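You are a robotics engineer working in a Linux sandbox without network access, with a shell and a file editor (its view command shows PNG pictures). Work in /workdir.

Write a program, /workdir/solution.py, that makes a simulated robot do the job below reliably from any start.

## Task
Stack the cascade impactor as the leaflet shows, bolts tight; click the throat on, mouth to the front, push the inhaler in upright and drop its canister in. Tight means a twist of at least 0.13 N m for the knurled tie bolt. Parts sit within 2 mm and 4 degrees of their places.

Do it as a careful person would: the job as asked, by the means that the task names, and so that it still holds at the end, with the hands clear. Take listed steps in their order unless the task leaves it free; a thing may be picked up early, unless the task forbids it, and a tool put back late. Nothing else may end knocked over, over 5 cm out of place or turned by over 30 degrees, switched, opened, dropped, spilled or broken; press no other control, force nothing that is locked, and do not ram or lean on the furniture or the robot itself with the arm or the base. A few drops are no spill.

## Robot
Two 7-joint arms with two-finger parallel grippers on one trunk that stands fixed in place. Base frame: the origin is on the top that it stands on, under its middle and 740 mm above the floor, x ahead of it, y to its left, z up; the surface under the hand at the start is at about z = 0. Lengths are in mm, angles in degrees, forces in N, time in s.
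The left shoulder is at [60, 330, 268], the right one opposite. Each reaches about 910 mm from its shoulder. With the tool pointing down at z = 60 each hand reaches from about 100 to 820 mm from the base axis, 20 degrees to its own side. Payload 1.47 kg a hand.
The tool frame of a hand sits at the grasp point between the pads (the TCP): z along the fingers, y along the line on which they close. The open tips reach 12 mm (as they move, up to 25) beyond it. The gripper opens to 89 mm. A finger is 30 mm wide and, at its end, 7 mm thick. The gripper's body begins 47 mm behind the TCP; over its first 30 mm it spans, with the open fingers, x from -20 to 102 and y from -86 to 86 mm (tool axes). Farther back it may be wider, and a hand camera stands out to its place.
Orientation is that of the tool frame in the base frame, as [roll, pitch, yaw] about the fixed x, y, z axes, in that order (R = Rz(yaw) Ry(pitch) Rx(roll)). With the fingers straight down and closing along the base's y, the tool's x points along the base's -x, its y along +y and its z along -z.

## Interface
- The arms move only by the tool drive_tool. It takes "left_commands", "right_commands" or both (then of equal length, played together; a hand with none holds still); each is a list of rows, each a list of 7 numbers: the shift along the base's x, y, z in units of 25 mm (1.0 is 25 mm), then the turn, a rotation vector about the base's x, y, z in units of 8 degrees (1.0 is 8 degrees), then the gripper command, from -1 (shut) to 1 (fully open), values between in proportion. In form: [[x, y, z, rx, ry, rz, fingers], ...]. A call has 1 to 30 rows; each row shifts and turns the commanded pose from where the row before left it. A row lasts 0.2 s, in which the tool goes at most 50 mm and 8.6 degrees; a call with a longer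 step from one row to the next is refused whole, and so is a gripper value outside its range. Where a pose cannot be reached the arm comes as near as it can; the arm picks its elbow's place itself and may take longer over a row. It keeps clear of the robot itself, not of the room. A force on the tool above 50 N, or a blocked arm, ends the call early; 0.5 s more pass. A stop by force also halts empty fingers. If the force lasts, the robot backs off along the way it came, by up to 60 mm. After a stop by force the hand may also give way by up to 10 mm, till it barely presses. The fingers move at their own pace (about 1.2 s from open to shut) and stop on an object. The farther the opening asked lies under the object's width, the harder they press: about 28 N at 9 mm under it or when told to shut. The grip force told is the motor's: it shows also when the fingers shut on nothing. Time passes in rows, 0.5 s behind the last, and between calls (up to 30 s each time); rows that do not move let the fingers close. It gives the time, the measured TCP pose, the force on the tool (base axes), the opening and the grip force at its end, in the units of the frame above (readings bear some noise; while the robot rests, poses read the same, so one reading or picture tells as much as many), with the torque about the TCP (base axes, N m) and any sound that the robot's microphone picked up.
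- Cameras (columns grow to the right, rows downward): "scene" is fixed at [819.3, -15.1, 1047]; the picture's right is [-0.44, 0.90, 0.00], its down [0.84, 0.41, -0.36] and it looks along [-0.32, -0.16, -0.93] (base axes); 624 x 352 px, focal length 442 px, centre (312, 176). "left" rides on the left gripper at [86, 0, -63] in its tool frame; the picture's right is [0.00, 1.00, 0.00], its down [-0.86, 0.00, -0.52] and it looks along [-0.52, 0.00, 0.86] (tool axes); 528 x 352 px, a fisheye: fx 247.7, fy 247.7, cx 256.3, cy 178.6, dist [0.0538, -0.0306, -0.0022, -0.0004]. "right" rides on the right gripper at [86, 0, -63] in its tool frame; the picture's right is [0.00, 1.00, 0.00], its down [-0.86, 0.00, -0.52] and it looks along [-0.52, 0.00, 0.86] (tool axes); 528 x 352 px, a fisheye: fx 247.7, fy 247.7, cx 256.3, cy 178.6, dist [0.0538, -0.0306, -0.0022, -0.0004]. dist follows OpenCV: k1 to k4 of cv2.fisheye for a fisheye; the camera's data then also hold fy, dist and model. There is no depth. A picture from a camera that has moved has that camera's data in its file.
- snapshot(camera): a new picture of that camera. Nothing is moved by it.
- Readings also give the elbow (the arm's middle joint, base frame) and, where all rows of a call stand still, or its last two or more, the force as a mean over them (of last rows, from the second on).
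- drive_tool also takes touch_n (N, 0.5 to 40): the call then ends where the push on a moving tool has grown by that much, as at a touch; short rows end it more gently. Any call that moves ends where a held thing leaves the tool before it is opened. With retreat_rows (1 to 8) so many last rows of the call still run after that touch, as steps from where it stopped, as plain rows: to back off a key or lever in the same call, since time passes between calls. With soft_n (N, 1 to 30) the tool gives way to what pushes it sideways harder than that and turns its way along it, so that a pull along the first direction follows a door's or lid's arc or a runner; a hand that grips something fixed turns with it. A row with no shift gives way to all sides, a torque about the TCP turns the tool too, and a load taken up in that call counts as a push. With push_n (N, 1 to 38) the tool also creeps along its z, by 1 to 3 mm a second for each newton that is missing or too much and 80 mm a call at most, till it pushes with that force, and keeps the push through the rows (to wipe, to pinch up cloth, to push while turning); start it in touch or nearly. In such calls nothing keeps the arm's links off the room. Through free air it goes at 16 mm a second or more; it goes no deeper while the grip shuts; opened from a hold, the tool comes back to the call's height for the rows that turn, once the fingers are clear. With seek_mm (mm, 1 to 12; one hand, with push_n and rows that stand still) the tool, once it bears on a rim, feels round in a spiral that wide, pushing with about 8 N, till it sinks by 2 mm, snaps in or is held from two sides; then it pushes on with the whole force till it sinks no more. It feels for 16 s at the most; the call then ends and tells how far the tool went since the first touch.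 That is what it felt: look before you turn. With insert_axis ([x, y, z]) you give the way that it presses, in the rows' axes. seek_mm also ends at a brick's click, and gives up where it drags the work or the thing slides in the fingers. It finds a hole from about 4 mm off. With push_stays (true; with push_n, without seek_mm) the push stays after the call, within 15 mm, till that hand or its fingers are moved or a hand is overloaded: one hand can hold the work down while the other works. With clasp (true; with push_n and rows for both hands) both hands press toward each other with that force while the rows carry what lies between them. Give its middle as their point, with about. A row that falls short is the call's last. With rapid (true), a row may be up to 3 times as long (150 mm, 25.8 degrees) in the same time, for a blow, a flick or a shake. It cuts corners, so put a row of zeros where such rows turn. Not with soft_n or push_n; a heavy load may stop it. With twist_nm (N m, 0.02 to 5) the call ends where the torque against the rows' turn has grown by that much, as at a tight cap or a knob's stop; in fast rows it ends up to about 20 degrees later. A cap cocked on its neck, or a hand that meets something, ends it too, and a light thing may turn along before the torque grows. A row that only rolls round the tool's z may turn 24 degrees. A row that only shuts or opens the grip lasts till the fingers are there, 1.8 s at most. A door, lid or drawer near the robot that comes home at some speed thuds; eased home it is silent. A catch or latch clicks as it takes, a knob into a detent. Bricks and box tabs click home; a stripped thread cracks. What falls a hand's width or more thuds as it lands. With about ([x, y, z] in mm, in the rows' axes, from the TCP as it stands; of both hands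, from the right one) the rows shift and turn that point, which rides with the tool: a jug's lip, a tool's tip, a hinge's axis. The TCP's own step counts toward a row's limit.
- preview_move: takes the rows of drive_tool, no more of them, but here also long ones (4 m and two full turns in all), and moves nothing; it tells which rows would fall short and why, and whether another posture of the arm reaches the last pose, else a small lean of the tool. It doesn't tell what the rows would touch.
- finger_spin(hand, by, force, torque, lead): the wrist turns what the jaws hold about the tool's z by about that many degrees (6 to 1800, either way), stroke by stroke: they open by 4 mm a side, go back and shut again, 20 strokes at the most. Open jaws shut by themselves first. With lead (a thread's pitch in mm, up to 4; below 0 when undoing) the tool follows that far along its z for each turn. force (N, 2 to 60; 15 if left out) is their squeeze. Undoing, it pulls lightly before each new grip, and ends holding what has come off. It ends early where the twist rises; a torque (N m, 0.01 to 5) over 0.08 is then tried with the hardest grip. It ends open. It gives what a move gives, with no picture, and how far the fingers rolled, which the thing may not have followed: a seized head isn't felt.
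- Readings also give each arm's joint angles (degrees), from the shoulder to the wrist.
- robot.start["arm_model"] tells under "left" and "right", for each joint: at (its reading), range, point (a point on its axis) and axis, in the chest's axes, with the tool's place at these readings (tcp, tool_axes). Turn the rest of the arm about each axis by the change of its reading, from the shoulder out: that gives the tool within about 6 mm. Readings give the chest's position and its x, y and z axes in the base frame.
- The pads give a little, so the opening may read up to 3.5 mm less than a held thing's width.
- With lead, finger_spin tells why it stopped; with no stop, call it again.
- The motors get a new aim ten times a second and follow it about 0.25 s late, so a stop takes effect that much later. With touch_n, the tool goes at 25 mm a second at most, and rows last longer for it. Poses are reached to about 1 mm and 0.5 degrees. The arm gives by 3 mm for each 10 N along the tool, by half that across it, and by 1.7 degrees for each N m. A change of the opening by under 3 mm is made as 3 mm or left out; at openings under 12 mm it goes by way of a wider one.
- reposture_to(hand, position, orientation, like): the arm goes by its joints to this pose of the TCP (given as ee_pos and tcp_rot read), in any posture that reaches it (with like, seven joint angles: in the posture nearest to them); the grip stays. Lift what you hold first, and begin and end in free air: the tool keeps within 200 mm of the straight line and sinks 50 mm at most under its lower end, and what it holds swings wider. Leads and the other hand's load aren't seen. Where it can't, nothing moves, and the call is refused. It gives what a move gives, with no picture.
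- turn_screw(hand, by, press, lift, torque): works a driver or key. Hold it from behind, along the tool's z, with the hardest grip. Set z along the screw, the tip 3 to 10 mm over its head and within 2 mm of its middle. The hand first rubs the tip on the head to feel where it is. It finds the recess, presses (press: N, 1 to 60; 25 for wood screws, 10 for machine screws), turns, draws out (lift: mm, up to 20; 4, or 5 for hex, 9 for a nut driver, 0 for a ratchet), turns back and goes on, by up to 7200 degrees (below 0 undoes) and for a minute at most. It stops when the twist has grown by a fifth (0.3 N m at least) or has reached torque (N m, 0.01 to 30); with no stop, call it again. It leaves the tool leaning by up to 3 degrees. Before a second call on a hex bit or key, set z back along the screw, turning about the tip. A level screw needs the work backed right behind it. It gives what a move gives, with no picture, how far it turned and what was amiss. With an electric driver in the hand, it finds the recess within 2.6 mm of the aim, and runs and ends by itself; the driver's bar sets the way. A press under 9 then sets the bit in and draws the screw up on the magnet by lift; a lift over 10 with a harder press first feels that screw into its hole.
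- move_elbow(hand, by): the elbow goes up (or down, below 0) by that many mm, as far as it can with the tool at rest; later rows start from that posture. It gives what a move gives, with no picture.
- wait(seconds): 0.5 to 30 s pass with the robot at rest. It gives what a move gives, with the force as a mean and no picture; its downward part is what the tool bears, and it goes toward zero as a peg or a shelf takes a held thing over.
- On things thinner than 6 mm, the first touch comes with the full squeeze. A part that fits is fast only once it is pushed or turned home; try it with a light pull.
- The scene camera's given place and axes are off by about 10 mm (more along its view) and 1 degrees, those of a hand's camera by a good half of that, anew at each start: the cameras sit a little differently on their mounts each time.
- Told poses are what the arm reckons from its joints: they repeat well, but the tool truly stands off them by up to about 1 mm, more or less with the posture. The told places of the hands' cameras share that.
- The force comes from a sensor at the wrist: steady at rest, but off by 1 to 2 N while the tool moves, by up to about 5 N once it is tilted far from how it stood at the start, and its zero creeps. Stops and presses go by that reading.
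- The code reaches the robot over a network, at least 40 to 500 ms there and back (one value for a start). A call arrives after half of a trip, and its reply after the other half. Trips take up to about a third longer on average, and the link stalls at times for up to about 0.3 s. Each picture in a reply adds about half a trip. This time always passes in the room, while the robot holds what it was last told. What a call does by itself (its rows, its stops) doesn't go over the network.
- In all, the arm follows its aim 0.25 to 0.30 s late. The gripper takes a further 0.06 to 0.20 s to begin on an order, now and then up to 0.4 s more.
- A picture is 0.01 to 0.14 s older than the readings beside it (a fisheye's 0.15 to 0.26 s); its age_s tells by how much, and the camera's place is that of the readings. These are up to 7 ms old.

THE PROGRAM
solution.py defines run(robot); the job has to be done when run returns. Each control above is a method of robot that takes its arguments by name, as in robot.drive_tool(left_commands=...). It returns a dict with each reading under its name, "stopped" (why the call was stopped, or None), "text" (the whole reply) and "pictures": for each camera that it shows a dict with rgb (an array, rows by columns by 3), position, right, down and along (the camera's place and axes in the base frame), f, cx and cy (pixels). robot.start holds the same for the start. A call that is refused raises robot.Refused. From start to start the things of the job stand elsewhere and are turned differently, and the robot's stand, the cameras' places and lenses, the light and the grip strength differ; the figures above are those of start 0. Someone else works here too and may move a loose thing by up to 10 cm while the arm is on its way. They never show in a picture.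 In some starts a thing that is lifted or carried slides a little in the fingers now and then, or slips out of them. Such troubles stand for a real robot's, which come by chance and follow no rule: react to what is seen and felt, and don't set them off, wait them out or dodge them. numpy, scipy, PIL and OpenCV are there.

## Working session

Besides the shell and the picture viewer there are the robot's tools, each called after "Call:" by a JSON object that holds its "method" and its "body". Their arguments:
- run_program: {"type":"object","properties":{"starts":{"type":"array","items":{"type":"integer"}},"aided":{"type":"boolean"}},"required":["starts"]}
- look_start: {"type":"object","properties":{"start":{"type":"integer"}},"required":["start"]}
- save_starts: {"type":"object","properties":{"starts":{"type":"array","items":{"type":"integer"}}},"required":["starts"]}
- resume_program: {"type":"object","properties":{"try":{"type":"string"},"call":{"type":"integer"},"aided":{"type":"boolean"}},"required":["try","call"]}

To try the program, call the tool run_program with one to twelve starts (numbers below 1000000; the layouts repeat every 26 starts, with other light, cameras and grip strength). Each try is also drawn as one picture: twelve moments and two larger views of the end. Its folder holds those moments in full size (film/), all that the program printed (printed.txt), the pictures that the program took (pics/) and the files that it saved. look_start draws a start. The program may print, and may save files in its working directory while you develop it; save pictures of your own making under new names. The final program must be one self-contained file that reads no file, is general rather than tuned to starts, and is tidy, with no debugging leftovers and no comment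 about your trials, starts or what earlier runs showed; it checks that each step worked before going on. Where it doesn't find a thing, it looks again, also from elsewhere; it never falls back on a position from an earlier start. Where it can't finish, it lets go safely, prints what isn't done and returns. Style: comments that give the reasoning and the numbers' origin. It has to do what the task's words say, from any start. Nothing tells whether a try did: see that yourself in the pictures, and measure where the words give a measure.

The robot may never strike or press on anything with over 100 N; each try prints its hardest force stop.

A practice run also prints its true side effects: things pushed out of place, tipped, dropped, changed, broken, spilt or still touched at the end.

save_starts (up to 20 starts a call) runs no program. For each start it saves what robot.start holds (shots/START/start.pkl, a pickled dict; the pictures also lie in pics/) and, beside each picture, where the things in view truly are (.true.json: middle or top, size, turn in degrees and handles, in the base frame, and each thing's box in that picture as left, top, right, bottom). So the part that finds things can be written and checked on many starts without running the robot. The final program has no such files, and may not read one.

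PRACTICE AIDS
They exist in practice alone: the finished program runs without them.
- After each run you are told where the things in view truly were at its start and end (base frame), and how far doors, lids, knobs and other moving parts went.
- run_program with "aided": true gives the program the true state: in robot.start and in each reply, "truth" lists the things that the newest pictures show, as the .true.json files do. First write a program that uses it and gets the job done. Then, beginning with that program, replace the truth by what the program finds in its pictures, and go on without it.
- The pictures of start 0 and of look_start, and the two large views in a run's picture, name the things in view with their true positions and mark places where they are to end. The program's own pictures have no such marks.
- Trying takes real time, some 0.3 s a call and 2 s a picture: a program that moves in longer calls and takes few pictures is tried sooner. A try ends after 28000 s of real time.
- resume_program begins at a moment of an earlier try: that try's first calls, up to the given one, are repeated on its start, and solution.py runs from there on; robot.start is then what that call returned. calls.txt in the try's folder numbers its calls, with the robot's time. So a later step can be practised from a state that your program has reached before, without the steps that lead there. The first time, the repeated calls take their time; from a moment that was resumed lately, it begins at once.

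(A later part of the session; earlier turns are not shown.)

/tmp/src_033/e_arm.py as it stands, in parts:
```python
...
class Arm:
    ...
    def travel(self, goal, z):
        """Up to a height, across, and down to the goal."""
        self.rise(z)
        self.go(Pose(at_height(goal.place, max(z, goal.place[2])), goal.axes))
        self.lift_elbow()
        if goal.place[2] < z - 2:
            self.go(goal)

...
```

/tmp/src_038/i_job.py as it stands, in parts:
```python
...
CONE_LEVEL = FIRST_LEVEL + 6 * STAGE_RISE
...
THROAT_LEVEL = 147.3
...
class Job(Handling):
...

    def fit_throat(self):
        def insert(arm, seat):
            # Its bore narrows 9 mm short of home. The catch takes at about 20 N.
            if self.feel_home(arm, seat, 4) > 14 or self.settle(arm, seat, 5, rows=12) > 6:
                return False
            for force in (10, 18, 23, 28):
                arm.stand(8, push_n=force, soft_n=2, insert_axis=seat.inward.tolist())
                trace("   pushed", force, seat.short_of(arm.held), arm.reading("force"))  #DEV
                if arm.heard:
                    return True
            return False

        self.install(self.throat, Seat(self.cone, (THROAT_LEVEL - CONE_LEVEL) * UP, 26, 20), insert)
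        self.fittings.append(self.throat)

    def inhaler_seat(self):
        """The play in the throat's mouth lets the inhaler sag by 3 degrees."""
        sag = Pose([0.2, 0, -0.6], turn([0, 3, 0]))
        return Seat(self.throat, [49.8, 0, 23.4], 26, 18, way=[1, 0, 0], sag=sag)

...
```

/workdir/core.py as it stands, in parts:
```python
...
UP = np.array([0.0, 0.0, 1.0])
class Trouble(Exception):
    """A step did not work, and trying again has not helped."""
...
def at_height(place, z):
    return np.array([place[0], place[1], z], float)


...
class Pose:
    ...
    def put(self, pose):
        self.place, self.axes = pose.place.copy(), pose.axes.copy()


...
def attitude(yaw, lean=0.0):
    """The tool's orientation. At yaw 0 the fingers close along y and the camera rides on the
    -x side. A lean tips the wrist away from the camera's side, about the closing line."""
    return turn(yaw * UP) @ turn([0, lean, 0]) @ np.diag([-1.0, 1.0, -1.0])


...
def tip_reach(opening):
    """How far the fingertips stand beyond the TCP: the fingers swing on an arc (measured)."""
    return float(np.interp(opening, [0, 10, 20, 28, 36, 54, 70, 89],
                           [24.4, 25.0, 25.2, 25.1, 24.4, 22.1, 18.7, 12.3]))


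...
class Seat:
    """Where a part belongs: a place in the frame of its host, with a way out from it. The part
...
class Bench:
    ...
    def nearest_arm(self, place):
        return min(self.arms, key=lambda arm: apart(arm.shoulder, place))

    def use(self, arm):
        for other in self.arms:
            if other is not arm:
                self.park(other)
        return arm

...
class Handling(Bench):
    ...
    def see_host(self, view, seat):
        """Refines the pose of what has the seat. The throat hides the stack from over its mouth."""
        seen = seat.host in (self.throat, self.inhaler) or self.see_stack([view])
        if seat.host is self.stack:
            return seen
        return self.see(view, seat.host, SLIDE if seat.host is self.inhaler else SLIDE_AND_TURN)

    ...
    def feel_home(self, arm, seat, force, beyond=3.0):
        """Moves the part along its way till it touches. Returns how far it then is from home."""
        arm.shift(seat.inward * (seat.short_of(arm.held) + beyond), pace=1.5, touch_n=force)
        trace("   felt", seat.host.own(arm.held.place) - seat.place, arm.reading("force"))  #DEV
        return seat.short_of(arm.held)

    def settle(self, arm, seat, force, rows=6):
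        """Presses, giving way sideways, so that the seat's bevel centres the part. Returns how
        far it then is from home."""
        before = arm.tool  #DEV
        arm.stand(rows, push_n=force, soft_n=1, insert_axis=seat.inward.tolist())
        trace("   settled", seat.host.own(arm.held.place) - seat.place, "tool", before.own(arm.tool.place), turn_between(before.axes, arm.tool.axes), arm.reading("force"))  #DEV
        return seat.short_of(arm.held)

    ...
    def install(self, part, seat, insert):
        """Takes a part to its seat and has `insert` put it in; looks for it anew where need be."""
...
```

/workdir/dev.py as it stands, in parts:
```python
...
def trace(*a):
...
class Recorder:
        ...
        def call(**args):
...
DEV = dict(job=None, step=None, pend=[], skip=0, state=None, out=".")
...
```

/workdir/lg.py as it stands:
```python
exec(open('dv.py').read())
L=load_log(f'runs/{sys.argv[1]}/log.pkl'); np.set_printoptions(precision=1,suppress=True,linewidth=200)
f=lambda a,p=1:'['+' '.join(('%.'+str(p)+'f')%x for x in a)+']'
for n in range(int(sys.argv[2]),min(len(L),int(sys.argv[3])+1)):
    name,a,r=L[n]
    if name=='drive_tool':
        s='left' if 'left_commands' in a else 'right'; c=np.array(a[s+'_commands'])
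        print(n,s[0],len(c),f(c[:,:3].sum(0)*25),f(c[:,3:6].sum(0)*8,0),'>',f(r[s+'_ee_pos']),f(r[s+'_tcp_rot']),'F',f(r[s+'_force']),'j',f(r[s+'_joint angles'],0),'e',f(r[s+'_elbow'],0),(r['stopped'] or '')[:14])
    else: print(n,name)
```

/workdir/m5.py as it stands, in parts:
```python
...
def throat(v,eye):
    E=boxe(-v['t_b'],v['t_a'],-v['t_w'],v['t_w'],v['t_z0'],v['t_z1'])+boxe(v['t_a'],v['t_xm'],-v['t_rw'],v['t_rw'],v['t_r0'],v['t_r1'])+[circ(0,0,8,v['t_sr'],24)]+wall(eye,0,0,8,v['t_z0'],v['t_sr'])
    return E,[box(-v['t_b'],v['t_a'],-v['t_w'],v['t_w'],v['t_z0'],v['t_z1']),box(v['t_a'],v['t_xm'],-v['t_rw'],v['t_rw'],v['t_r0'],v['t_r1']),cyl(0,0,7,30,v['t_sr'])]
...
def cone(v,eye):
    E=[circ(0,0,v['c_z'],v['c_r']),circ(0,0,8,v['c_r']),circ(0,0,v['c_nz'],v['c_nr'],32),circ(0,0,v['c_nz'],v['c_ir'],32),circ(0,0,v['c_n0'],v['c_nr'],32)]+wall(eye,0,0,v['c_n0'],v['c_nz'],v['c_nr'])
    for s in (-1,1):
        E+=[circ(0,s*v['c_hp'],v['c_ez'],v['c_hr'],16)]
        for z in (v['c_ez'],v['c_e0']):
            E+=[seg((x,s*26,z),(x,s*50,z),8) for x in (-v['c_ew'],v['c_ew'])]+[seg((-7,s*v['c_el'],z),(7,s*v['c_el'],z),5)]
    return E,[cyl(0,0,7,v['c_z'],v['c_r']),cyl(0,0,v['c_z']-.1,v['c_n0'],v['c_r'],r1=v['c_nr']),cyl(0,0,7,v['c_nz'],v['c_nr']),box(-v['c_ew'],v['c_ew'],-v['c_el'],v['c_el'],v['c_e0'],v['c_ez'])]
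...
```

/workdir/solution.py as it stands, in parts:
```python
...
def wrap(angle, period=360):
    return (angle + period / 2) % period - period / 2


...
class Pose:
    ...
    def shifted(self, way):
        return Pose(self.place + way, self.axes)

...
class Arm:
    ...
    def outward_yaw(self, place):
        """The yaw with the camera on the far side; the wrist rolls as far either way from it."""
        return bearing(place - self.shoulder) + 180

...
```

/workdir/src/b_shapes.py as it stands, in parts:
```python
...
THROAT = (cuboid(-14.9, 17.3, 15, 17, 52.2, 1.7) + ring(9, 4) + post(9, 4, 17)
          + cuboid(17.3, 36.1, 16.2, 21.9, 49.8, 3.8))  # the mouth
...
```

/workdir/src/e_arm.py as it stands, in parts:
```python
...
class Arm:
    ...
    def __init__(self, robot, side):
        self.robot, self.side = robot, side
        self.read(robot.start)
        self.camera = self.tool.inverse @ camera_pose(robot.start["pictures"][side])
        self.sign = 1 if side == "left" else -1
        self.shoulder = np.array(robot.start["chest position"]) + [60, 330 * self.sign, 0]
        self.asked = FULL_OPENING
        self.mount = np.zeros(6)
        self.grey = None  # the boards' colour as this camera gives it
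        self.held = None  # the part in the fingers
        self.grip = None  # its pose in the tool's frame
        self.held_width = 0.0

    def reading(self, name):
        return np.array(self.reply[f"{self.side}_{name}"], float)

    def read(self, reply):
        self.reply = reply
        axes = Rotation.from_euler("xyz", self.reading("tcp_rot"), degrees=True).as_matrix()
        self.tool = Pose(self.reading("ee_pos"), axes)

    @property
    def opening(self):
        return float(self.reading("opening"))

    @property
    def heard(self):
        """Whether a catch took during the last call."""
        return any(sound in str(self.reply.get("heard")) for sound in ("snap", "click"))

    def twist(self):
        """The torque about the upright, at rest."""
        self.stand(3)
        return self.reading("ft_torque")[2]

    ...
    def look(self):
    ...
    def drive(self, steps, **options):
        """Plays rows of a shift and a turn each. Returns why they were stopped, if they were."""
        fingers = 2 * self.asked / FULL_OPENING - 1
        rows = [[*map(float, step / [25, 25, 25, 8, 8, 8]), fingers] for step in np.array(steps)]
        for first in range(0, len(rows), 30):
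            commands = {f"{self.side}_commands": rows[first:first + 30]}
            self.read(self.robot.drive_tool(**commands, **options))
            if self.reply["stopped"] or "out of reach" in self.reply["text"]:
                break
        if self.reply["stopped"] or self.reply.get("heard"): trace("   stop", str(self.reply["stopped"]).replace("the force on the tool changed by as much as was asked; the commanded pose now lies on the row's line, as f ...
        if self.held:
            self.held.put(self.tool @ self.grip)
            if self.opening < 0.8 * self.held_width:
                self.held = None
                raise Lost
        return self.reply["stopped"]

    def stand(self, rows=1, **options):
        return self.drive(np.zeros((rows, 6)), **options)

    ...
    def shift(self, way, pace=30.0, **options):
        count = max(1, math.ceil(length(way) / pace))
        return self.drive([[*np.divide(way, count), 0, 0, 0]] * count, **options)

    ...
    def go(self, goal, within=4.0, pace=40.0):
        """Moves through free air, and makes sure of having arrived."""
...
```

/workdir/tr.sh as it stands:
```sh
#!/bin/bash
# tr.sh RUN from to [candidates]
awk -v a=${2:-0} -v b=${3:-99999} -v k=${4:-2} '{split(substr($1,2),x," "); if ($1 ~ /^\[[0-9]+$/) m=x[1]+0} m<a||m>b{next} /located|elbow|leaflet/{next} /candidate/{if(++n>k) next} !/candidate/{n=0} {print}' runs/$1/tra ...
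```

```bash
cd /workdir; for r in runs/03[5-9]*; do echo == $r; awk '/STEP click/{f=1} /STEP push the inh/{f=0} f' $r/trace.txt 2>/dev/null | grep -E "plan|gripped|pushed|stop.*(snap|click)" | cut -c1-170 | head -12; done
```

```text
== runs/035_start107
== runs/035_start108
== runs/035_start109
[638 1184] plan throat left toll 1 take 10 goal 0 total 10 lean 6 6 roll 26 44 30 [ 546.95 -110.67  147.3 ] tilt 0 0
[647 1201]    gripped 29.90 27.90 [-0.01  0.43 -0.36]
[656 1221]    pushed 10 1.09 [ 0.6 -0.1  8.3]
[657 1223]    stop None snap 29.90
[657 1223]    pushed 18 -0.11 [-1.1  2.  17. ]
== runs/035_start111
== runs/036_start107
== runs/036_start108
== runs/036_start109
== runs/036_start111
== runs/037_start107
== runs/037_start108
== runs/037_start109
== runs/037_start111
== runs/038_start102
[950 1698] plan throat left toll 0 take 9 goal 0 total 9 lean 0 0 roll 31 47 30 [ 504.88 -112.9   147.3 ] tilt 0 0
[960 1714]    gripped 30.00 28.60 [1.01 0.07 0.68]
[969 1733]    pushed 10 1.61 [-2.2  2.3  8.9]
[970 1736]    pushed 18 1.30 [-2.5  1.5 16.9]
[971 1738]    stop None snap 30.00
[971 1738]    pushed 23 -1.10 [-3.   1.9 21.5]
== runs/038_start103
[644 1283] plan throat left toll 0 take 9 goal 0 total 9 lean 0 0 roll 25 61 30 [ 519.65 -112.72  147.3 ] tilt 0 0
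[655 1304]    gripped 30.00 28.10 [ 0.47 -0.24  0.28]
[671 1370] plan throat left toll 6 take 15 goal 1 total 16 lean -21 10 roll 39 61 30 [ 519.65 -112.72  147.3 ] tilt 31 0
[680 1416]    gripped 30.00 28.00 [-0.62 -0.88 -0.3 ]
[689 1435]    pushed 10 2.54 [-0.2  0.5  9.2]
[690 1438]    stop None snap 30.00
[690 1438]    pushed 18 1.35 [-1.5  2.3 16.6]
== runs/038_start105
== runs/038_start111
[659 1101] plan throat left toll 0 take 9 goal 0 total 9 lean 0 0 roll 25 50 30 [ 508.84 -103.44  147.3 ] tilt 0 0
[670 1119]    gripped 30.10 28.00 [-0.78 -0.13 -0.22]
[686 1179] plan throat left toll 1 take 10 goal 0 total 10 lean -0 0 roll 26 50 30 [ 508.84 -103.44  147.3 ] tilt 1 0
[694 1221]    gripped 30.10 28.40 [-0.61  0.62  0.32]
[713 1254]    pushed 10 1.98 [0.9 1.2 9.5]
[714 1256]    stop None snap 30.10
[714 1256]    pushed 18 0.78 [ 0.2  1.6 16.8]
== runs/039_start105
[828 1601] plan throat left toll 0 take 9 goal 0 total 9 lean 0 0 roll 15 54 30 [538.18 -88.65 147.3 ] tilt 0 0
[837 1619]    gripped 30.10 28.40 [-0.32  0.7  -0.82]
[846 1640]    pushed 10 1.64 [-1.2  1.5  8.8]
[847 1643]    pushed 18 1.35 [-0.7  1.7 16.6]
[848 1646]    stop None snap 30.10
[848 1646]    pushed 23 0.35 [-0.8  1.7 22.4]
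== runs/039_start111
[714 1218] plan throat left toll 0 take 9 goal 0 total 9 lean 0 0 roll 25 56 30 [ 503.56 -105.63  147.3 ] tilt 0 0
[723 1233]    gripped 30.10 28.20 [0.13 0.13 0.58]
[736 1253]    pushed 10 1.46 [-0.2  0.8  9.6]
[737 1256]    pushed 18 1.25 [ 0.3  1.  16.3]
[738 1258]    stop None snap 30.10
[738 1258]    pushed 23 0.06 [-0.8  0.9 22.4]
== runs/039_start136
[615 1087] plan throat right toll 3 take 18 goal 1 total 19 lean -12 -12 roll -36 11 30 [369.23 -92.26 147.3 ] tilt 0 0
[623 1099]    gripped 31.60 27.80 [-0.02 -0.15 -0.5 ]
[633 1118]    pushed 10 0.12 [-0.3 -1.   9. ]
[634 1120]    pushed 18 -0.73 [-0.9 -0.7 16.6]
[635 1122]    pushed 23 -0.95 [-1.2 -0.2 21.6]
[636 1125]    pushed 28 -1.26 [-1.4 -1.2 26.5]
[645 1140]    pushed 10 -0.29 [-0.6  0.5  8.5]
[646 1142]    pushed 18 -1.34 [-1.  -0.4 17. ]
[647 1145]    pushed 23 -1.57 [-1.9 -0.7 23.9]
[648 1147]    pushed 28 -1.89 [-1.3  0.3 26.7]
[657 1161]    pushed 10 1.87 [-1.3  1.2  9.1]
[658 1164]    pushed 18 0.46 [-1.   2.2 16.1]
== runs/039_start141
[604 1116] plan throat right toll 3 take 34 goal 1 total 35 lean -12 -12 roll -37 22 30 [384.88 -95.01 147.3 ] tilt 0 0
[612 1129]    gripped 31.70 27.60 [0.58 0.47 0.3 ]
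[622 1150]    pushed 10 0.58 [ 0.  -1.7  9. ]
[623 1152]    stop None snap 31.90
[623 1152]    pushed 18 -0.93 [-1.6 -2.4 16.2]
```

```bash
cd /workdir; cat rp.py | head -40; python3 rp.py 039_start136 624,627,638,650 2 full; ls runs/039_start136 runs/039_start136/film | head -40
```

```text
# pictures of a run with the believed poses drawn in:  [W= H= G=] rp.py RUN n1,n2 zoom ztool|full [nomarks]
exec(open('dv.py').read())
import os
want=[int(x) for x in sys.argv[2].split(',')]; K=float(sys.argv[3]); full=sys.argv[4]=='full'; E=os.environ.get
ims=[]
for n,v in looks(sys.argv[1],want).items():
    T=[t for t in things_of(v) if full or apart(t.place,v.tool.place)<130]
    im=draw(v,T if len(sys.argv)<=5 else (),K,screens=T,crop=None if full else (v.tool.point([0,0,float(sys.argv[4])]),int(E('W',400)),int(E('H',500))),gain=float(E('G',1.2)))
    cv2.putText(im,str(n),(5,20),0,.7,(255,255,255),2); ims.append(im)
cv2.imwrite('v/a.png',vt.grid(ims,min(2 if full else 4,len(ims))))
runs/039_start136:
calls.txt
film
film.png
log.pkl
looks.pkl
pics
printed.txt
solution.py
states.pkl
trace.txt

runs/039_start136/film:
00_0s.png
01_33s.png
02_79s.png
03_142s.png
04_205s.png
05_284s.png
06_441s.png
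07_609s.png
08_794s.png
09_931s.png
10_1091s.png
11_1269s.png
```

```bash
cd /workdir; python3 lg.py 039_start136 630 638 | cut -c1-260; python3 lg.py 039_start141 619 626 | cut -c1-260;  python3 lg.py 039_start105 843 850 | cut -c1-260
```

```text
630 r 1 [0.6 0.7 0.8] [-0 -0 -0] > [372.5 -85.3 219.1] [179.6 11.9 48.6] F [-0.4 0.3 -0.2] j [19 -4 20 121 -1 74 -10] e [81 -304 564] 
631 r 16 [0.0 0.0 -23.1] [0 0 0] > [372.7 -85.7 208.3] [179.6 11.9 48.5] F [-0.6 0.0 0.6] j [19 -4 20 122 -1 73 -9] e [84 -303 564] stopped in row
632 r 12 [0.0 0.0 0.0] [0 0 0] > [372.4 -86.4 200.5] [179.6 11.9 48.6] F [-0.8 -0.8 4.5] j [19 -3 20 123 -1 71 -9] e [85 -302 563] 
633 r 8 [0.0 0.0 0.0] [0 0 0] > [373.2 -85.5 199.1] [179.5 11.7 48.5] F [-0.3 -1.0 9.0] j [19 -3 20 123 -2 71 -9] e [86 -302 563] 
634 r 8 [0.0 0.0 0.0] [0 0 0] > [374.0 -84.6 198.3] [179.4 11.1 48.5] F [-0.9 -0.7 16.6] j [19 -3 20 124 -1 70 -9] e [85 -303 563] 
635 r 8 [0.0 0.0 0.0] [0 0 0] > [374.0 -84.6 198.1] [179.4 10.8 48.5] F [-1.2 -0.2 21.6] j [19 -4 20 124 -1 70 -9] e [84 -303 564] 
636 r 8 [0.0 0.0 0.0] [0 0 0] > [374.1 -84.5 197.8] [179.3 10.6 48.5] F [-1.4 -1.2 26.5] j [19 -4 20 124 -1 69 -9] e [83 -303 564] 
637 r 5 [0.0 0.0 27.3] [0 0 0] > [373.6 -85.0 209.6] [179.4 11.7 48.5] F [-0.3 0.3 -0.4] j [19 -4 20 122 -1 73 -9] e [83 -303 564] 
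638 snapshot
619 r 1 [0.5 -0.4 0.3] [0 0 -0] > [389.8 -88.5 220.4] [-179.6 12.1 58.5] F [-0.4 -1.2 -0.6] j [19 -2 19 119 -3 75 -19] e [92 -301 563] 
620 r 16 [0.0 0.0 -23.2] [0 0 0] > [390.2 -88.7 209.2] [-179.6 12.2 58.6] F [-0.5 -1.5 0.0] j [19 -1 19 120 -4 73 -19] e [95 -300 562] stopped in row
621 r 12 [0.0 0.0 0.0] [0 0 0] > [390.1 -89.2 201.1] [-179.7 12.1 58.5] F [-0.4 -2.3 4.2] j [19 -1 19 121 -4 72 -19] e [96 -299 562] 
622 r 8 [0.0 0.0 0.0] [0 0 0] > [390.1 -89.1 200.8] [-179.8 11.9 58.5] F [0.0 -1.7 9.0] j [19 -1 19 121 -4 71 -19] e [95 -300 562] 
623 r 8 [0.0 0.0 0.0] [0 0 0] > [390.0 -89.8 199.4] [-179.8 10.8 58.5] F [-1.6 -2.4 16.2] j [19 -2 19 122 -3 70 -20] e [92 -301 563] 
624 r 1 [0.0 0.0 0.0] [0 0 0] > [390.0 -89.9 199.4] [-179.7 10.7 58.5] F [0.0 -1.3 0.4] j [19 -2 19 123 -3 70 -20] e [91 -301 563] 
625 r 4 [0.0 0.0 49.0] [0 0 0] > [387.5 -91.6 238.8] [-179.5 11.5 58.6] F [-0.3 -1.1 0.0] j [19 -4 18 118 -2 77 -20] e [82 -305 564] 
626 snapshot
843 l 1 [-0.9 0.1 -0.8] [0 -0 -0] > [536.9 -87.9 215.9] [179.9 -0.1 12.6] F [0.1 0.4 -0.3] j [55 35 -21 72 12 75 47] e [195 169 479] 
844 l 16 [0.0 0.0 -22.5] [0 0 0] > [537.6 -88.1 198.1] [179.9 -0.1 12.6] F [-0.2 1.0 1.6] j [57 36 -23 74 14 72 46] e [194 164 476] stopped in row
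845 l 12 [0.0 0.0 0.0] [0 0 0] > [537.8 -88.1 198.0] [179.9 0.0 12.6] F [-0.7 1.3 4.9] j [57 36 -23 74 14 73 46] e [194 164 475] 
846 l 8 [0.0 0.0 0.0] [0 0 0] > [538.0 -88.1 198.0] [179.7 -0.1 12.6] F [-1.2 1.5 8.8] j [57 36 -23 74 14 72 46] e [194 164 476] 
847 l 8 [0.0 0.0 0.0] [0 0 0] > [537.7 -87.9 197.7] [179.3 -0.5 12.6] F [-0.7 1.7 16.6] j [57 36 -23 75 14 71 46] e [192 165 478] 
848 l 8 [0.0 0.0 0.0] [0 0 0] > [537.7 -87.7 196.7] [179.4 -0.5 12.6] F [-0.8 1.7 22.4] j [57 36 -23 75 14 71 46] e [192 165 478] 
849 l 1 [0.0 0.0 0.0] [0 0 0] > [537.7 -87.6 196.6] [179.4 -0.5 12.6] F [0.0 0.4 0.8] j [57 36 -23 75 14 71 46] e [192 166 478] 
850 l 4 [0.0 0.0 53.4] [0 0 0] > [534.4 -85.0 232.2] [-179.6 0.2 12.6] F [-0.2 0.4 0.5] j [56 35 -22 70 13 78 47] e [193 169 480] 
```

View /workdir/v/a.png

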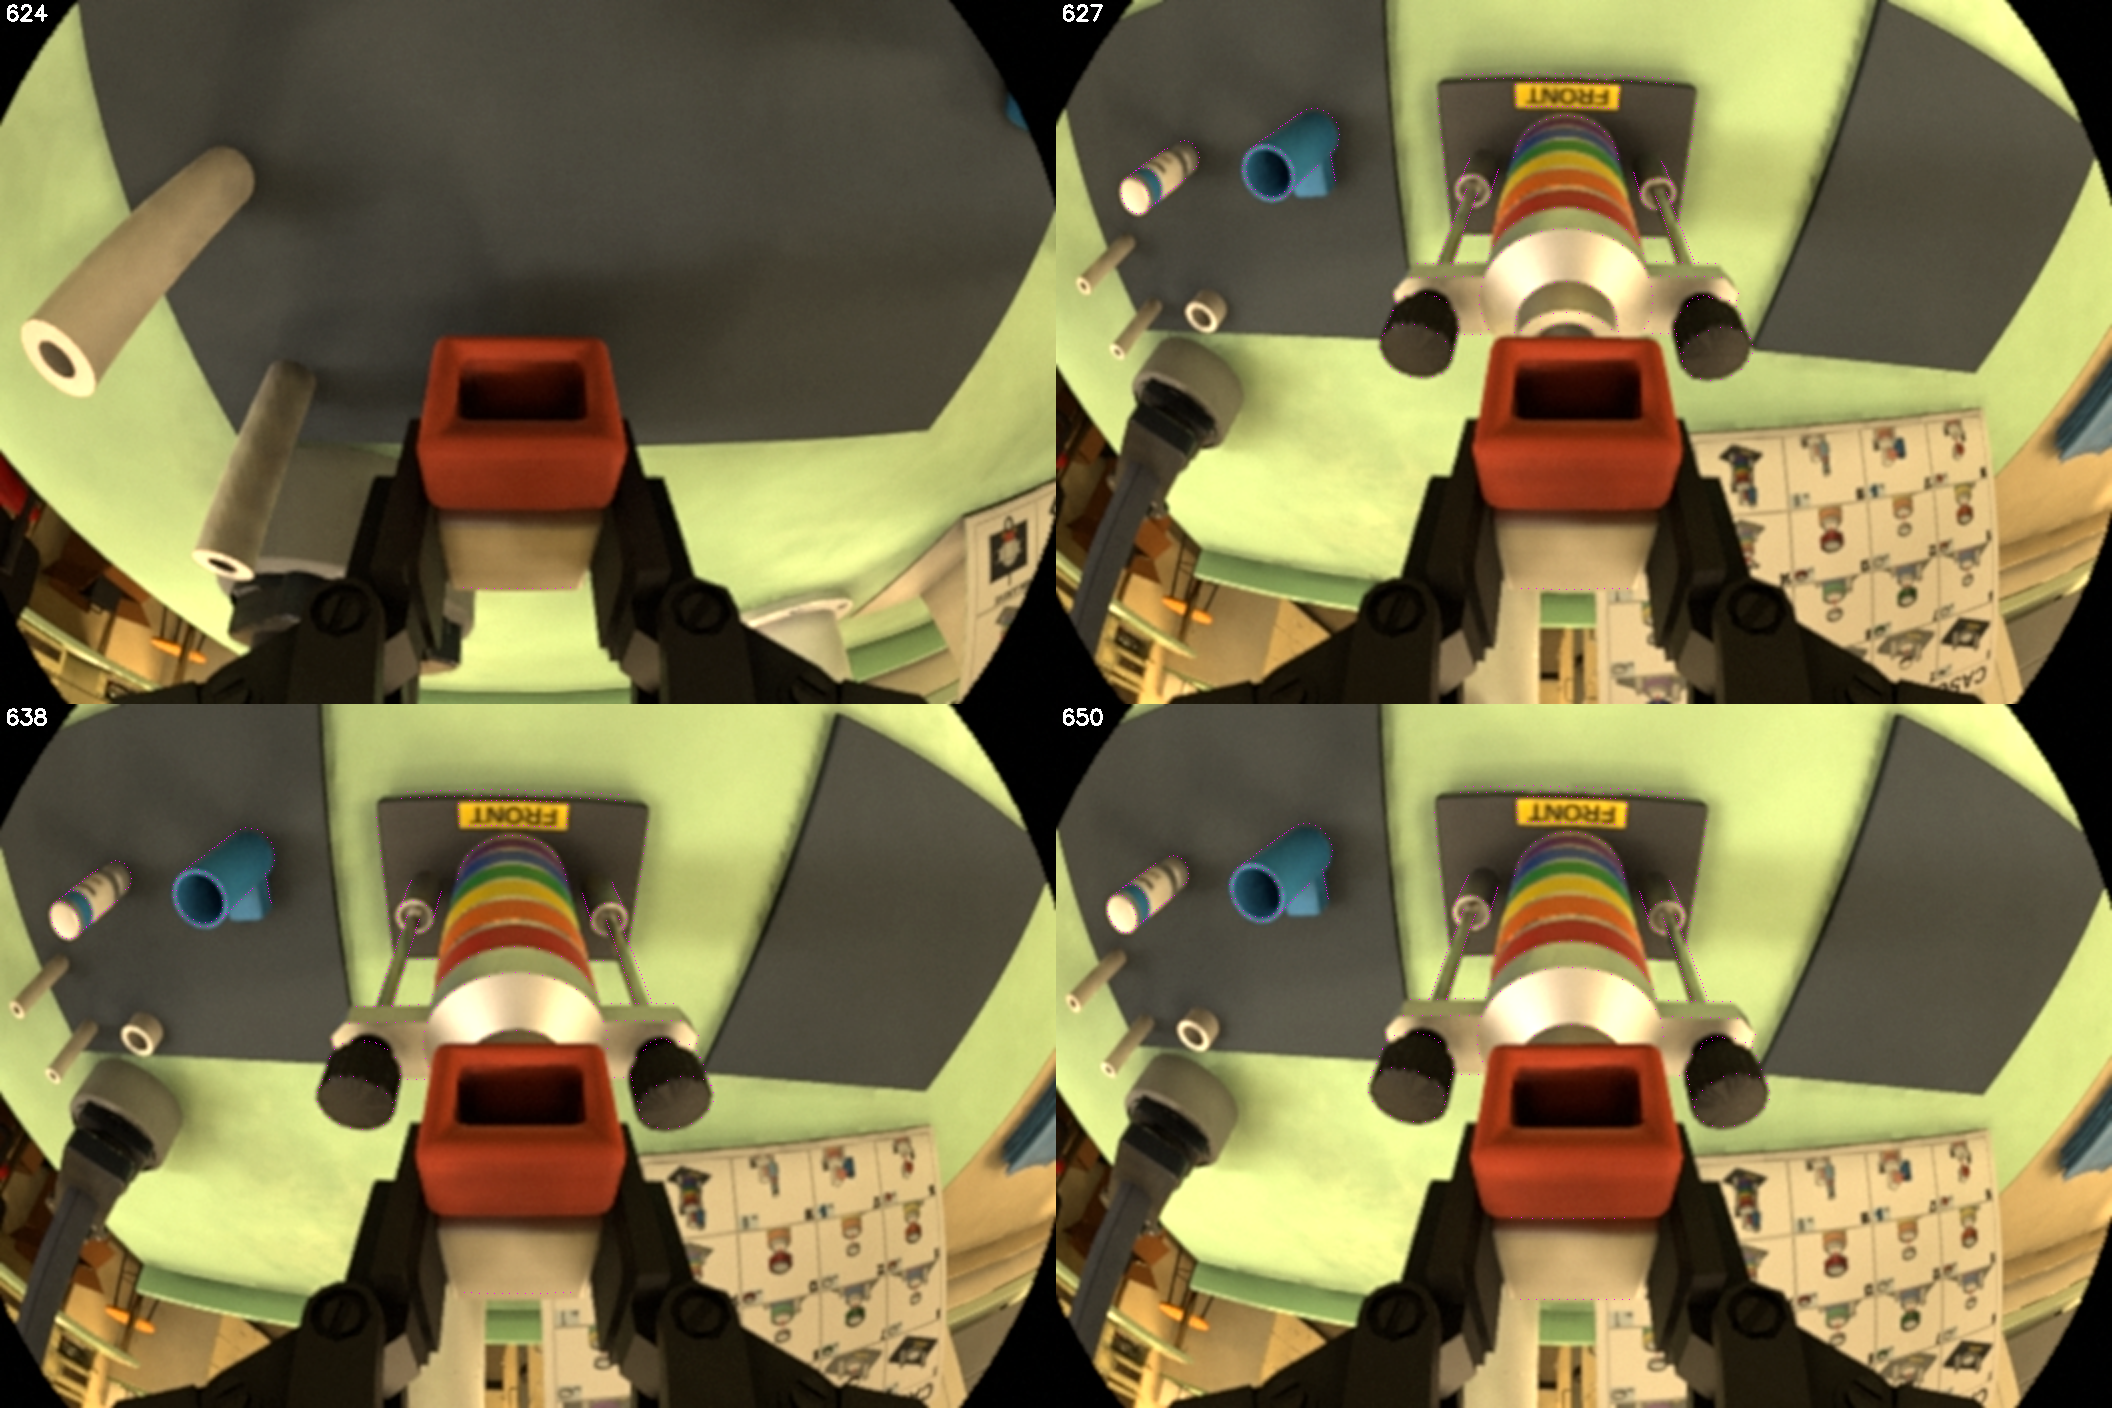

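```bash
cd /workdir; cat > /tmp/h.py <<'E'
import pickle,glob,collections
def load(p):
    out=[]
    with open(p,'rb') as f:
        while True:
            try: out.append(pickle.load(f))
            except Exception: return out
C=collections.Counter()
for r in sorted(glob.glob('runs/03[5-9]*')):
    try: L=load(r+'/log.pkl')
    except Exception: continue
    for i,(n,a,rep) in enumerate(L):
        if rep.get('heard'): C[(n,str(rep['heard']))]+=1; print(r,i,n,rep['heard'],{k:v for k,v in a.items() if 'commands' not in k})
print(C)
L=load('runs/039_start105/log.pkl'); print(L[848][2]['text']); print(L[849][2]['text']);print(L[850][2]['text']); print(L[851][2].keys())
E
python3 /tmp/h.py | cut -c1-600
```

```text
runs/035_start109 657 drive_tool snap {'push_n': 18, 'soft_n': 2, 'insert_axis': [0.0, 0.0, -0.9999999999999398]}
runs/036_start108 46 drive_tool thud {}
runs/036_start109 46 drive_tool thud {}
runs/037_start107 79 drive_tool thud {}
runs/037_start108 47 drive_tool thud {}
runs/037_start109 47 drive_tool thud {}
runs/038_start102 971 drive_tool snap {'push_n': 23, 'soft_n': 2, 'insert_axis': [0.0, 0.0, -0.9999999999999066]}
runs/038_start103 690 drive_tool snap {'push_n': 18, 'soft_n': 2, 'insert_axis': [0.0, 0.0, -0.999999999999942]}
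runs/038_start111 714 drive_tool snap {'push_n': 18, 'soft_n': 2, 'insert_axis': [0.0, 0.0, -0.999999999999897]}
runs/039_start105 848 drive_tool snap {'push_n': 23, 'soft_n': 2, 'insert_axis': [0.0, 0.0, -0.9999999999999271]}
runs/039_start111 738 drive_tool snap {'push_n': 23, 'soft_n': 2, 'insert_axis': [0.0, 0.0, -0.9999999999999314]}
runs/039_start141 623 drive_tool snap {'push_n': 18, 'soft_n': 2, 'insert_axis': [0.0, 0.0, -0.9999999999998889]}
Counter({('drive_tool', 'snap'): 7, ('drive_tool', 'thud'): 5})
clock: 1645.5
left_ee_pos: [537.7, -87.7, 196.7]
left_tcp_rot: [179.4, -0.5, 12.6]
left_force: [-0.8, 1.7, 22.4]
left_mean force: [-1.51, 2.06, 20.9]
left_ft_torque: [0.06, 0.05, 0.0]
left_opening: 30.1
left_grip_force: 28.1
left_joint angles: [56.9, 35.6, -22.8, 75.4, 13.8, 70.9, 46.2]
left_elbow: [191.9, 165.1, 478.0]
right_ee_pos: [429.7, -429.6, 329.7]
right_tcp_rot: [-180.0, 0.1, 94.9]
right_force: [-0.2, 0.7, 1.1]
right_mean force: [-0.27, 0.84, 1.02]
right_ft_torque: [-0.12, -0.05, 0.0]
right_opening: 27.2
right_grip_force: 0.1
right_joint angles: [-14.4, -18.7, -0.6, 119.1, -0.3, 79.5, -109.7]
right_elbow: [16.9, -320.1, 562.0]
left joints allow a turn about the tool's z of: [240.0, -140.0]
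chest position: [-0.2, -0.1, 268.2]
chest axes: [[1.0, 0.0, 0.0004], [0.0, 1.0, -0.0001], [-0.0004, 0.0001, 1.0]]
heard: snap
clock: 1647.4
left_ee_pos: [537.7, -87.6, 196.6]
left_tcp_rot: [179.4, -0.5, 12.6]
left_force: [0.0, 0.4, 0.8]
left_mean force: [0.13, 0.3, 0.86]
left_ft_torque: [-0.08, 0.0, 0.01]
left_opening: 40.0
left_grip_force: 0.2
left_joint angles: [56.8, 35.5, -22.6, 75.4, 13.7, 70.9, 46.3]
left_elbow: [192.1, 166.0, 478.1]
right_ee_pos: [429.8, -429.6, 329.5]
right_tcp_rot: [-180.0, 0.1, 94.9]
right_force: [-0.2, 0.8, 1.0]
right_mean force: [-0.27, 0.84, 1.03]
right_ft_torque: [-0.15, -0.05, 0.0]
right_opening: 27.2
right_grip_force: 0.1
right_joint angles: [-14.4, -18.7, -0.6, 119.1, -0.3, 79.5, -109.7]
right_elbow: [16.9, -320.1, 562.0]
left joints allow a turn about the tool's z of: [240.0, -140.0]
chest position: [-0.1, -0.1, 268.2]
chest axes: [[1.0, 0.0, 0.0], [0.0, 1.0, 0.0], [0.0, 0.0, 1.0]]
clock: 1649.0
left_ee_pos: [534.4, -85.0, 232.2]
left_tcp_rot: [-179.6, 0.2, 12.6]
left_force: [-0.2, 0.4, 0.5]
left_ft_torque: [-0.08, -0.04, 0.0]
left_opening: 40.0
left_grip_force: 0.0
left_joint angles: [55.9, 35.1, -22.4, 69.9, 12.9, 77.9, 47.0]
left_elbow: [193.1, 168.7, 480.0]
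right_ee_pos: [429.8, -429.6, 329.5]
right_tcp_rot: [-180.0, 0.1, 94.9]
right_force: [-0.1, 0.8, 1.1]
right_ft_torque: [-0.14, -0.04, -0.01]
right_opening: 27.2
right_grip_force: 0.1
right_joint angles: [-14.4, -18.7, -0.6, 119.1, -0.3, 79.5, -109.7]
right_elbow: [16.9, -320.1, 562.0]
left joints allow a turn about the tool's z of: [240.0, -140.0]
chest position: [-0.1, -0.1, 268.2]
chest axes: [[1.0, 0.0, 0.0], [0.0, 1.0, 0.0], [0.0, 0.0, 1.0]]
dict_keys(['stopped', 'text', 'taken', 'pictures'])
```

```bash
cd /workdir; cp -r src /tmp/src_039; python3 - <<'E'
import re
def sub(f,a,b):
    s=open(f).read(); assert s.count(a)==1,(f,a,s.count(a)); open(f,'w').write(s.replace(a,b))
sub('src/e_arm.py','''    @property
    def heard(self):
        """Whether a catch took during the last call."""
        return any(sound in str(self.reply.get("heard")) for sound in ("snap", "click"))

''','')
sub('src/e_arm.py','''        self.held_width = 0.0

''','''        self.held_width = 0.0
        self.clicked = False  # whether a catch has been heard to take under this hand

''')
sub('src/e_arm.py','''        if self.held:
            self.held.put(self.tool @ self.grip)
''','''        self.clicked |= any(sound in str(self.reply.get("heard")) for sound in ("snap", "click"))
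        if self.held:
            self.held.put(self.tool @ self.grip)
''')
s=open('src/i_job.py').read()
a=s.index('    def fit_throat(self):'); b=s.index('    def inhaler_seat(self):')
s=s[:a]+'''    def push_home(self, arm):
        """Pushes down harder and harder till the throat's catch takes, at about 20 N."""
        for force in (10, 18, 23, 28):
            if not arm.clicked:
                arm.stand(8, push_n=force, soft_n=2, insert_axis=[0, 0, -1])
                trace("   pushed", force, arm.tool.place, arm.reading("force"))  #DEV

    def press_throat(self):
        """Presses on the throat's top with the shut fingertips, right over its bore."""
        arm = self.use(self.nearest_arm(self.throat.place))
        arm.asked = 0
        top = at_height(self.cone.place, THROAT_LEVEL + THROAT.top + tip_reach(0))
        self.travel(arm, Pose(top + 15 * UP, attitude(self.throat.yaw)))
        self.see_host(arm.look(), self.inhaler_seat())
        arm.go(Pose(at_height(self.throat.place, top[2] + 10), arm.tool.axes), within=1)
        if arm.shift(-14 * UP, pace=2, touch_n=3):
            self.push_home(arm)
        arm.shift(45 * UP, pace=15)

    def fit_throat(self):
        def insert(arm, seat):
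            # Its bore narrows 9 mm short of home.
            if self.feel_home(arm, seat, 4) > 14 or self.settle(arm, seat, 5, rows=12) > 6:
                return False
            self.push_home(arm)
            return True

        for arm in self.arms:
            arm.clicked = False
        self.install(self.throat, Seat(self.cone, (THROAT_LEVEL - CONE_LEVEL) * UP, 26, 20), insert)
        self.fittings.append(self.throat)
        presses = 0
        while not any(arm.clicked for arm in self.arms):  # it can give between the pads
            if presses == 3:
                raise Trouble("the throat does not click home")
            self.press_throat()
            presses += 1

'''+s[b:]
open('src/i_job.py','w').write(s)
E
grep -n "heard" src/*.py | cut -c1-140; sed -n '/def set_state/,/^_run/p' dev.py | head -5; ./build.sh 039_start136 615
```

```text
src/e_arm.py:32:        self.clicked = False  # whether a catch has been heard to take under this hand
src/e_arm.py:102:        if self.reply["stopped"] or self.reply.get("heard"): trace("   stop", str(self.reply["stopped"]).replace("the force
src/e_arm.py:103:        self.clicked |= any(sound in str(self.reply.get("heard")) for sound in ("snap", "click"))
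def set_state(J, st):
    parts = _parts(J)
    for p, (pose, found, finder, loose, *standing) in zip(parts, st["parts"]):
        p.put(Pose(*pose)); p.found = found; p.finder = finder and J.arms[finder == "right"]; p.standing = all(standing)
        if not loose:
```

```bash
cd /workdir; python3 - <<'E'
def sub(f,a,b):
    s=open(f).read(); assert s.count(a)==1,(f,a,s.count(a)); open(f,'w').write(s.replace(a,b))
sub('src/i_job.py','''        arm = self.use(self.nearest_arm(self.throat.place))
        arm.asked = 0
        top = at_height(self.cone.place, THROAT_LEVEL + THROAT.top + tip_reach(0))
        self.travel(arm, Pose(top + 15 * UP, attitude(self.throat.yaw)))
        self.see_host(arm.look(), self.inhaler_seat())
        arm.go(Pose(at_height(self.throat.place, top[2] + 10), arm.tool.axes), within=1)
''','''        arm, throat = self.use(self.nearest_arm(self.stack.place)), self.throat
        arm.asked, outward = 0, arm.outward_yaw(throat.place)
        axes = attitude(outward + wrap(throat.yaw - outward, 180))
        over = Pose((THROAT.top + tip_reach(0) + 10) * UP, throat.axes.T @ axes)
        self.travel(arm, (throat @ over).shifted(15 * UP))
        self.see_host(arm.look(), self.inhaler_seat())
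        arm.go(throat @ over, within=1)
''')
E
./build.sh 039_start136 615; grep -c "" solution.py
```

```text
2188
```

Call:
{"method": "resume_program", "body": {"try": "039_start136", "call": 615}}

```text
start 136: the program ran to its end; ended at 1242 s after 95 calls; force stops 0; side effects: none; picture: runs/040_start136/film.png
truly, at the start (base frame, mm): impactor base middle [361.0, -99.0, 26.0], turned 138.0 degrees; black filter cassette middle [242.0, 154.0, 14.0], turned 135.0 degrees; purple impactor stage middle [550.0, -414.0, 19.0], turned 132.0 degrees; collection cup middle [290.0, 106.0, 14.0], turned 135.0 degrees; blue impactor stage middle [615.0, -356.0, 19.0], turned 132.0 degrees; collection cup middle [338.0, 58.0, 14.0], turned 135.0 degrees; green impactor stage middle [492.0, -350.0, 19.0], turned 132.0 degrees; collection cup middle [564.0, -171.0, 14.0], turned 132.0 degrees; yellow impactor stage middle [499.0, -228.0, 19.0], turned 132.0 degrees; collection cup middle [621.0, -234.0, 14.0], turned 132.0 degrees; orange impactor stage middle [435.0, -287.0, 19.0], turned 132.0 degrees; collection cup middle [678.0, -297.0, 14.0], turned 132.0 degrees; red impactor stage middle [557.0, -292.0, 19.0], turned 132.0 degrees; inlet cone middle [190.0, -39.0, 26.0], turned 135.0 degrees; test inhaler middle [274.0, 13.0, 36.0], turned 135.0 degrees; test canister middle [209.0, 84.0, 36.0], turned 135.0 degrees
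truly, at the end (base frame, mm): impactor base middle [361.0, -98.0, 26.0], turned 137.0 degrees; purple impactor stage middle [369.0, -90.0, 31.0], turned 135.0 degrees; blue impactor stage middle [368.0, -90.0, 49.0], turned 120.0 degrees; green impactor stage middle [368.0, -90.0, 67.0], turned 165.0 degrees; yellow impactor stage middle [368.0, -90.0, 85.0], turned 150.0 degrees; orange impactor stage middle [369.0, -90.0, 103.0], turned 166.0 degrees; red impactor stage middle [369.0, -91.0, 121.0], turned 167.0 degrees; inlet cone middle [369.0, -90.0, 145.0], turned 138.0 degrees; test inhaler middle [398.0, -58.0, 199.0], turned 137.0 degrees; test canister middle [404.0, -52.0, 214.0], turned 121.0 degrees; knurled tie bolt middle [337.0, -61.0, 103.0], turned 130.0 degrees; knurled tie bolt middle [400.0, -119.0, 103.0], turned -158.0 degrees; throat middle [376.0, -83.0, 175.0], turned 137.0 degrees; impactor leaflet middle [328.0, -493.0, 133.0], turned 141.0 degrees; stage board middle [555.0, -294.0, 4.0], turned 132.0 degrees
The impactor is assembled.
calls 710 real 161 cpu 6
```

```bash
cd /workdir; ./tr.sh 040_start136 615 720 | cut -c1-170 | head -50; python3 lg.py 040_start136 636 652 | cut -c1-200
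```

```text
[615 1087] STEP click the throat on
[615 1087] plan throat right toll 3 take 18 goal 1 total 19 lean -12 -12 roll -36 11 30 [369.23 -92.26 147.3 ] tilt 0 0
[617 1092]    see throat [ 0.55 -0.76  0.  ] 0.17 0.82
[619 1093]    see throat [0.14 0.05 0.  ] 0.06 0.78
[623 1099]    gripped 31.60 28.20 [-0.04  0.51  0.8 ]
[624 1099]    see throat [-0.2   0.18  0.  ] 0.00 0.50
[626 1103] plan throat left toll 7 take 48 goal 2 total 51 lean 18 18 roll -55 -78 30 [369.23 -92.26 147.3 ] tilt 0 0
[629 1114]    see throat [-0.41  1.53  0.  ] 0.59 0.88
[631 1116]    see throat [0.1  0.16 0.  ] -0.01 0.91
[634 1121]    gripped 31.60 27.70 [ 0.48 -0.22  0.36]
[635 1121]    see throat [ 0.52 -0.33  0.  ] 0.00 0.66
[639 1129]    see throat [ 0.09  0.28 -0.  ] 0.00 0.76
[639 1129]    stack [368.63 -90.07] 47.35 0.96
[639 1129]    see cone [0.09 1.37 0.  ] -0.33 0.73
[642 1135]    stop stopped in row 11 (left hand): touch None 31.60
[642 1135]    felt [ 0.07 -0.01  8.57] [ 0.8 -0.3  0.1]
[643 1138]    settled [ 0.28 -0.53  1.55] tool [-2.3  -0.38  6.62] [ 0.01 -0.14  0.03] [0.1 0.4 5.5]
[644 1140]    pushed 10 [374.6 -84.1 202.4] [0.  1.8 9. ]
[645 1142]    stop None snap 32.00
[645 1142]    pushed 18 [374.8 -83.8 200.7] [ 0.1 -0.6 16.4]
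[648 1145]    stack [368.46 -90.14] 47.73 0.96
[648 1145]    see cone [ 0.21 -0.24  0.  ] 0.03 0.70
[648 1145]    see throat [0.57 0.03 0.  ] -1.43 0.92
[648 1145]    seated [ 0.57  0.03 -0.  ]
[648 1145] STEP push the inhaler in
[648 1145] plan inhaler left toll 3 take 14 goal 1 total 18 lean 12 12 roll -82 -86 28.30 [402.98 -53.08 170.7 ] tilt 0 0
[651 1150]    see inhaler [-1.04  0.62  0.  ] -0.37 0.95
[653 1152]    see inhaler [ 0.17 -0.15  0.  ] 0.02 0.90
[657 1158]    gripped 28.40 27.90 [0.12 0.16 0.26]
[658 1158]    see inhaler [-0.41  0.43  0.  ] 0.00 0.91
[663 1167]    see inhaler [ 0.29 -0.06 -0.  ] 0.00 0.94
[663 1167]    see throat [-0.31 -0.08  0.  ] 0.18 0.79
[667 1176]    settled [-0.32 -0.28  0.53] tool [18.17 -0.46  2.77] [ 0.21 -0.06 -0.22] [2.6 1.7 1.3]
[670 1179]    see throat [-0.03  0.01  0.  ] -0.64 0.89
[670 1179]    see inhaler [0.35 0.23 0.02] 0.00 0.93
[670 1179]    seated [ 0.55  0.23 -0.6 ]
[670 1179] STEP drop the canister in
[670 1179] plan canister left toll 3 take 12 goal 1 total 15 lean -12 -10 roll -1 -26 22.70 [403.84 -52.52 185.08] tilt 0 3
[672 1184]    see canister [-0.29 -0.14  0.  ] 0.00 0.87
[674 1186]    see canister [-0.02  0.25  0.  ] 0.00 0.85
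[678 1191]    gripped 22.80 28.00 [0.26 0.51 0.17]
[679 1191]    see canister [0.11 0.03 0.  ] 0.00 0.80
[682 1199]    see canister [-0.17  0.5   0.02] 0.00 0.71
[682 1199]    see inhaler [-0.25 -0.23 -0.01] 0.00 0.82
[686 1209]    felt [-0.72 -0.33  2.74] [ 1.1 -0.4  1.2]
[689 1211]    see inhaler [0.57 1.14 0.03] 0.00 0.88
[689 1211]    see canister [ 0.53 -0.53 -0.01] 0.00 0.88
[689 1211]    seated [-0.2  -0.72 -0.01]
[689 1211] STEP set the inhaler straight
[689 1211] plan inhaler left toll 3 take 13 goal 1 total 16 lean 15 12 roll -87 -87 28.30 [403.09 -53.65 170.7 ] tilt 3 0
636 l 3 [0.0 0.0 33.2] [0 0 0] > [113.8 24.4 95.3] [-179.9 -17.8 -133.8] F [0.4 -0.8 0.0] j [105 -27 -38 168 -1 27 -64] e [117 416 547] 
637 l 24 [260.5 -110.7 131.7] [-0 -0 2] > [374.6 -86.9 226.5] [180.0 -17.9 -131.5] F [0.7 -0.4 0.1] j [105 20 -67 106 39 71 -107] e [76 202 536] 
638 move_elbow
639 snapshot
640 l 1 [-0.5 1.9 -5.4] [-0 -0 -0] > [374.2 -84.4 221.4] [180.0 -17.9 -132.0] F [0.9 -0.2 0.3] j [98 16 -58 108 34 68 -105] e [89 219 543] 
641 l 1 [-0.3 0.1 -0.4] [-0 -0 0] > [374.1 -84.3 220.9] [-179.6 -18.2 -132.1] F [0.8 -0.6 0.6] j [98 15 -58 108 34 67 -105] e [89 220 543] 
642 l 16 [0.0 0.0 -23.0] [0 0 0] > [374.0 -83.9 209.5] [-179.6 -18.2 -132.1] F [0.8 -0.3 0.1] j [98 16 -57 109 35 66 -106] e [89 217 542] stopped in row
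643 l 12 [0.0 0.0 0.0] [0 0 0] > [374.4 -84.1 202.5] [-179.5 -18.1 -132.1] F [0.1 0.4 5.5] j [97 16 -56 110 36 65 -107] e [90 214 541] 
644 l 8 [0.0 0.0 0.0] [0 0 0] > [374.6 -84.1 202.4] [-179.5 -18.1 -132.1] F [0.0 1.8 9.0] j [97 16 -56 110 36 65 -107] e [90 214 541] 
645 l 8 [0.0 0.0 0.0] [0 0 0] > [374.8 -83.8 200.7] [-179.3 -17.3 -132.2] F [0.1 -0.6 16.4] j [97 16 -56 110 35 64 -106] e [89 214 541] 
646 l 1 [0.0 0.0 0.0] [0 0 0] > [374.6 -84.0 200.7] [-179.4 -17.1 -132.3] F [0.7 -0.2 1.2] j [97 16 -56 110 34 64 -106] e [89 214 541] 
647 l 4 [0.0 0.0 47.4] [0 0 0] > [373.1 -81.5 239.3] [-179.7 -17.6 -132.0] F [0.6 -0.2 1.2] j [98 13 -57 107 30 68 -102] e [91 233 548] 
648 snapshot
649 l 10 [-84.0 109.2 -83.4] [4 -4 -3] > [289.5 27.7 154.9] [179.9 -11.8 -134.9] F [1.1 -0.2 1.0] j [99 -18 -50 143 -3 48 -83] e [109 385 556] 
650 l 1 [-0.4 0.2 -38.1] [-0 0 0] > [289.1 27.2 117.1] [-180.0 -12.0 -134.8] F [0.7 -0.1 0.9] j [104 -13 -57 146 1 41 -88] e [112 357 560] 
651 snapshot
652 l 1 [-0.5 0.2 -13.2] [0 0 -0] > [288.6 28.0 103.8] [-179.9 -11.9 -134.9] F [0.7 -0.3 1.0] j [106 -11 -58 147 5 38 -91] e [110 344 561] 
```

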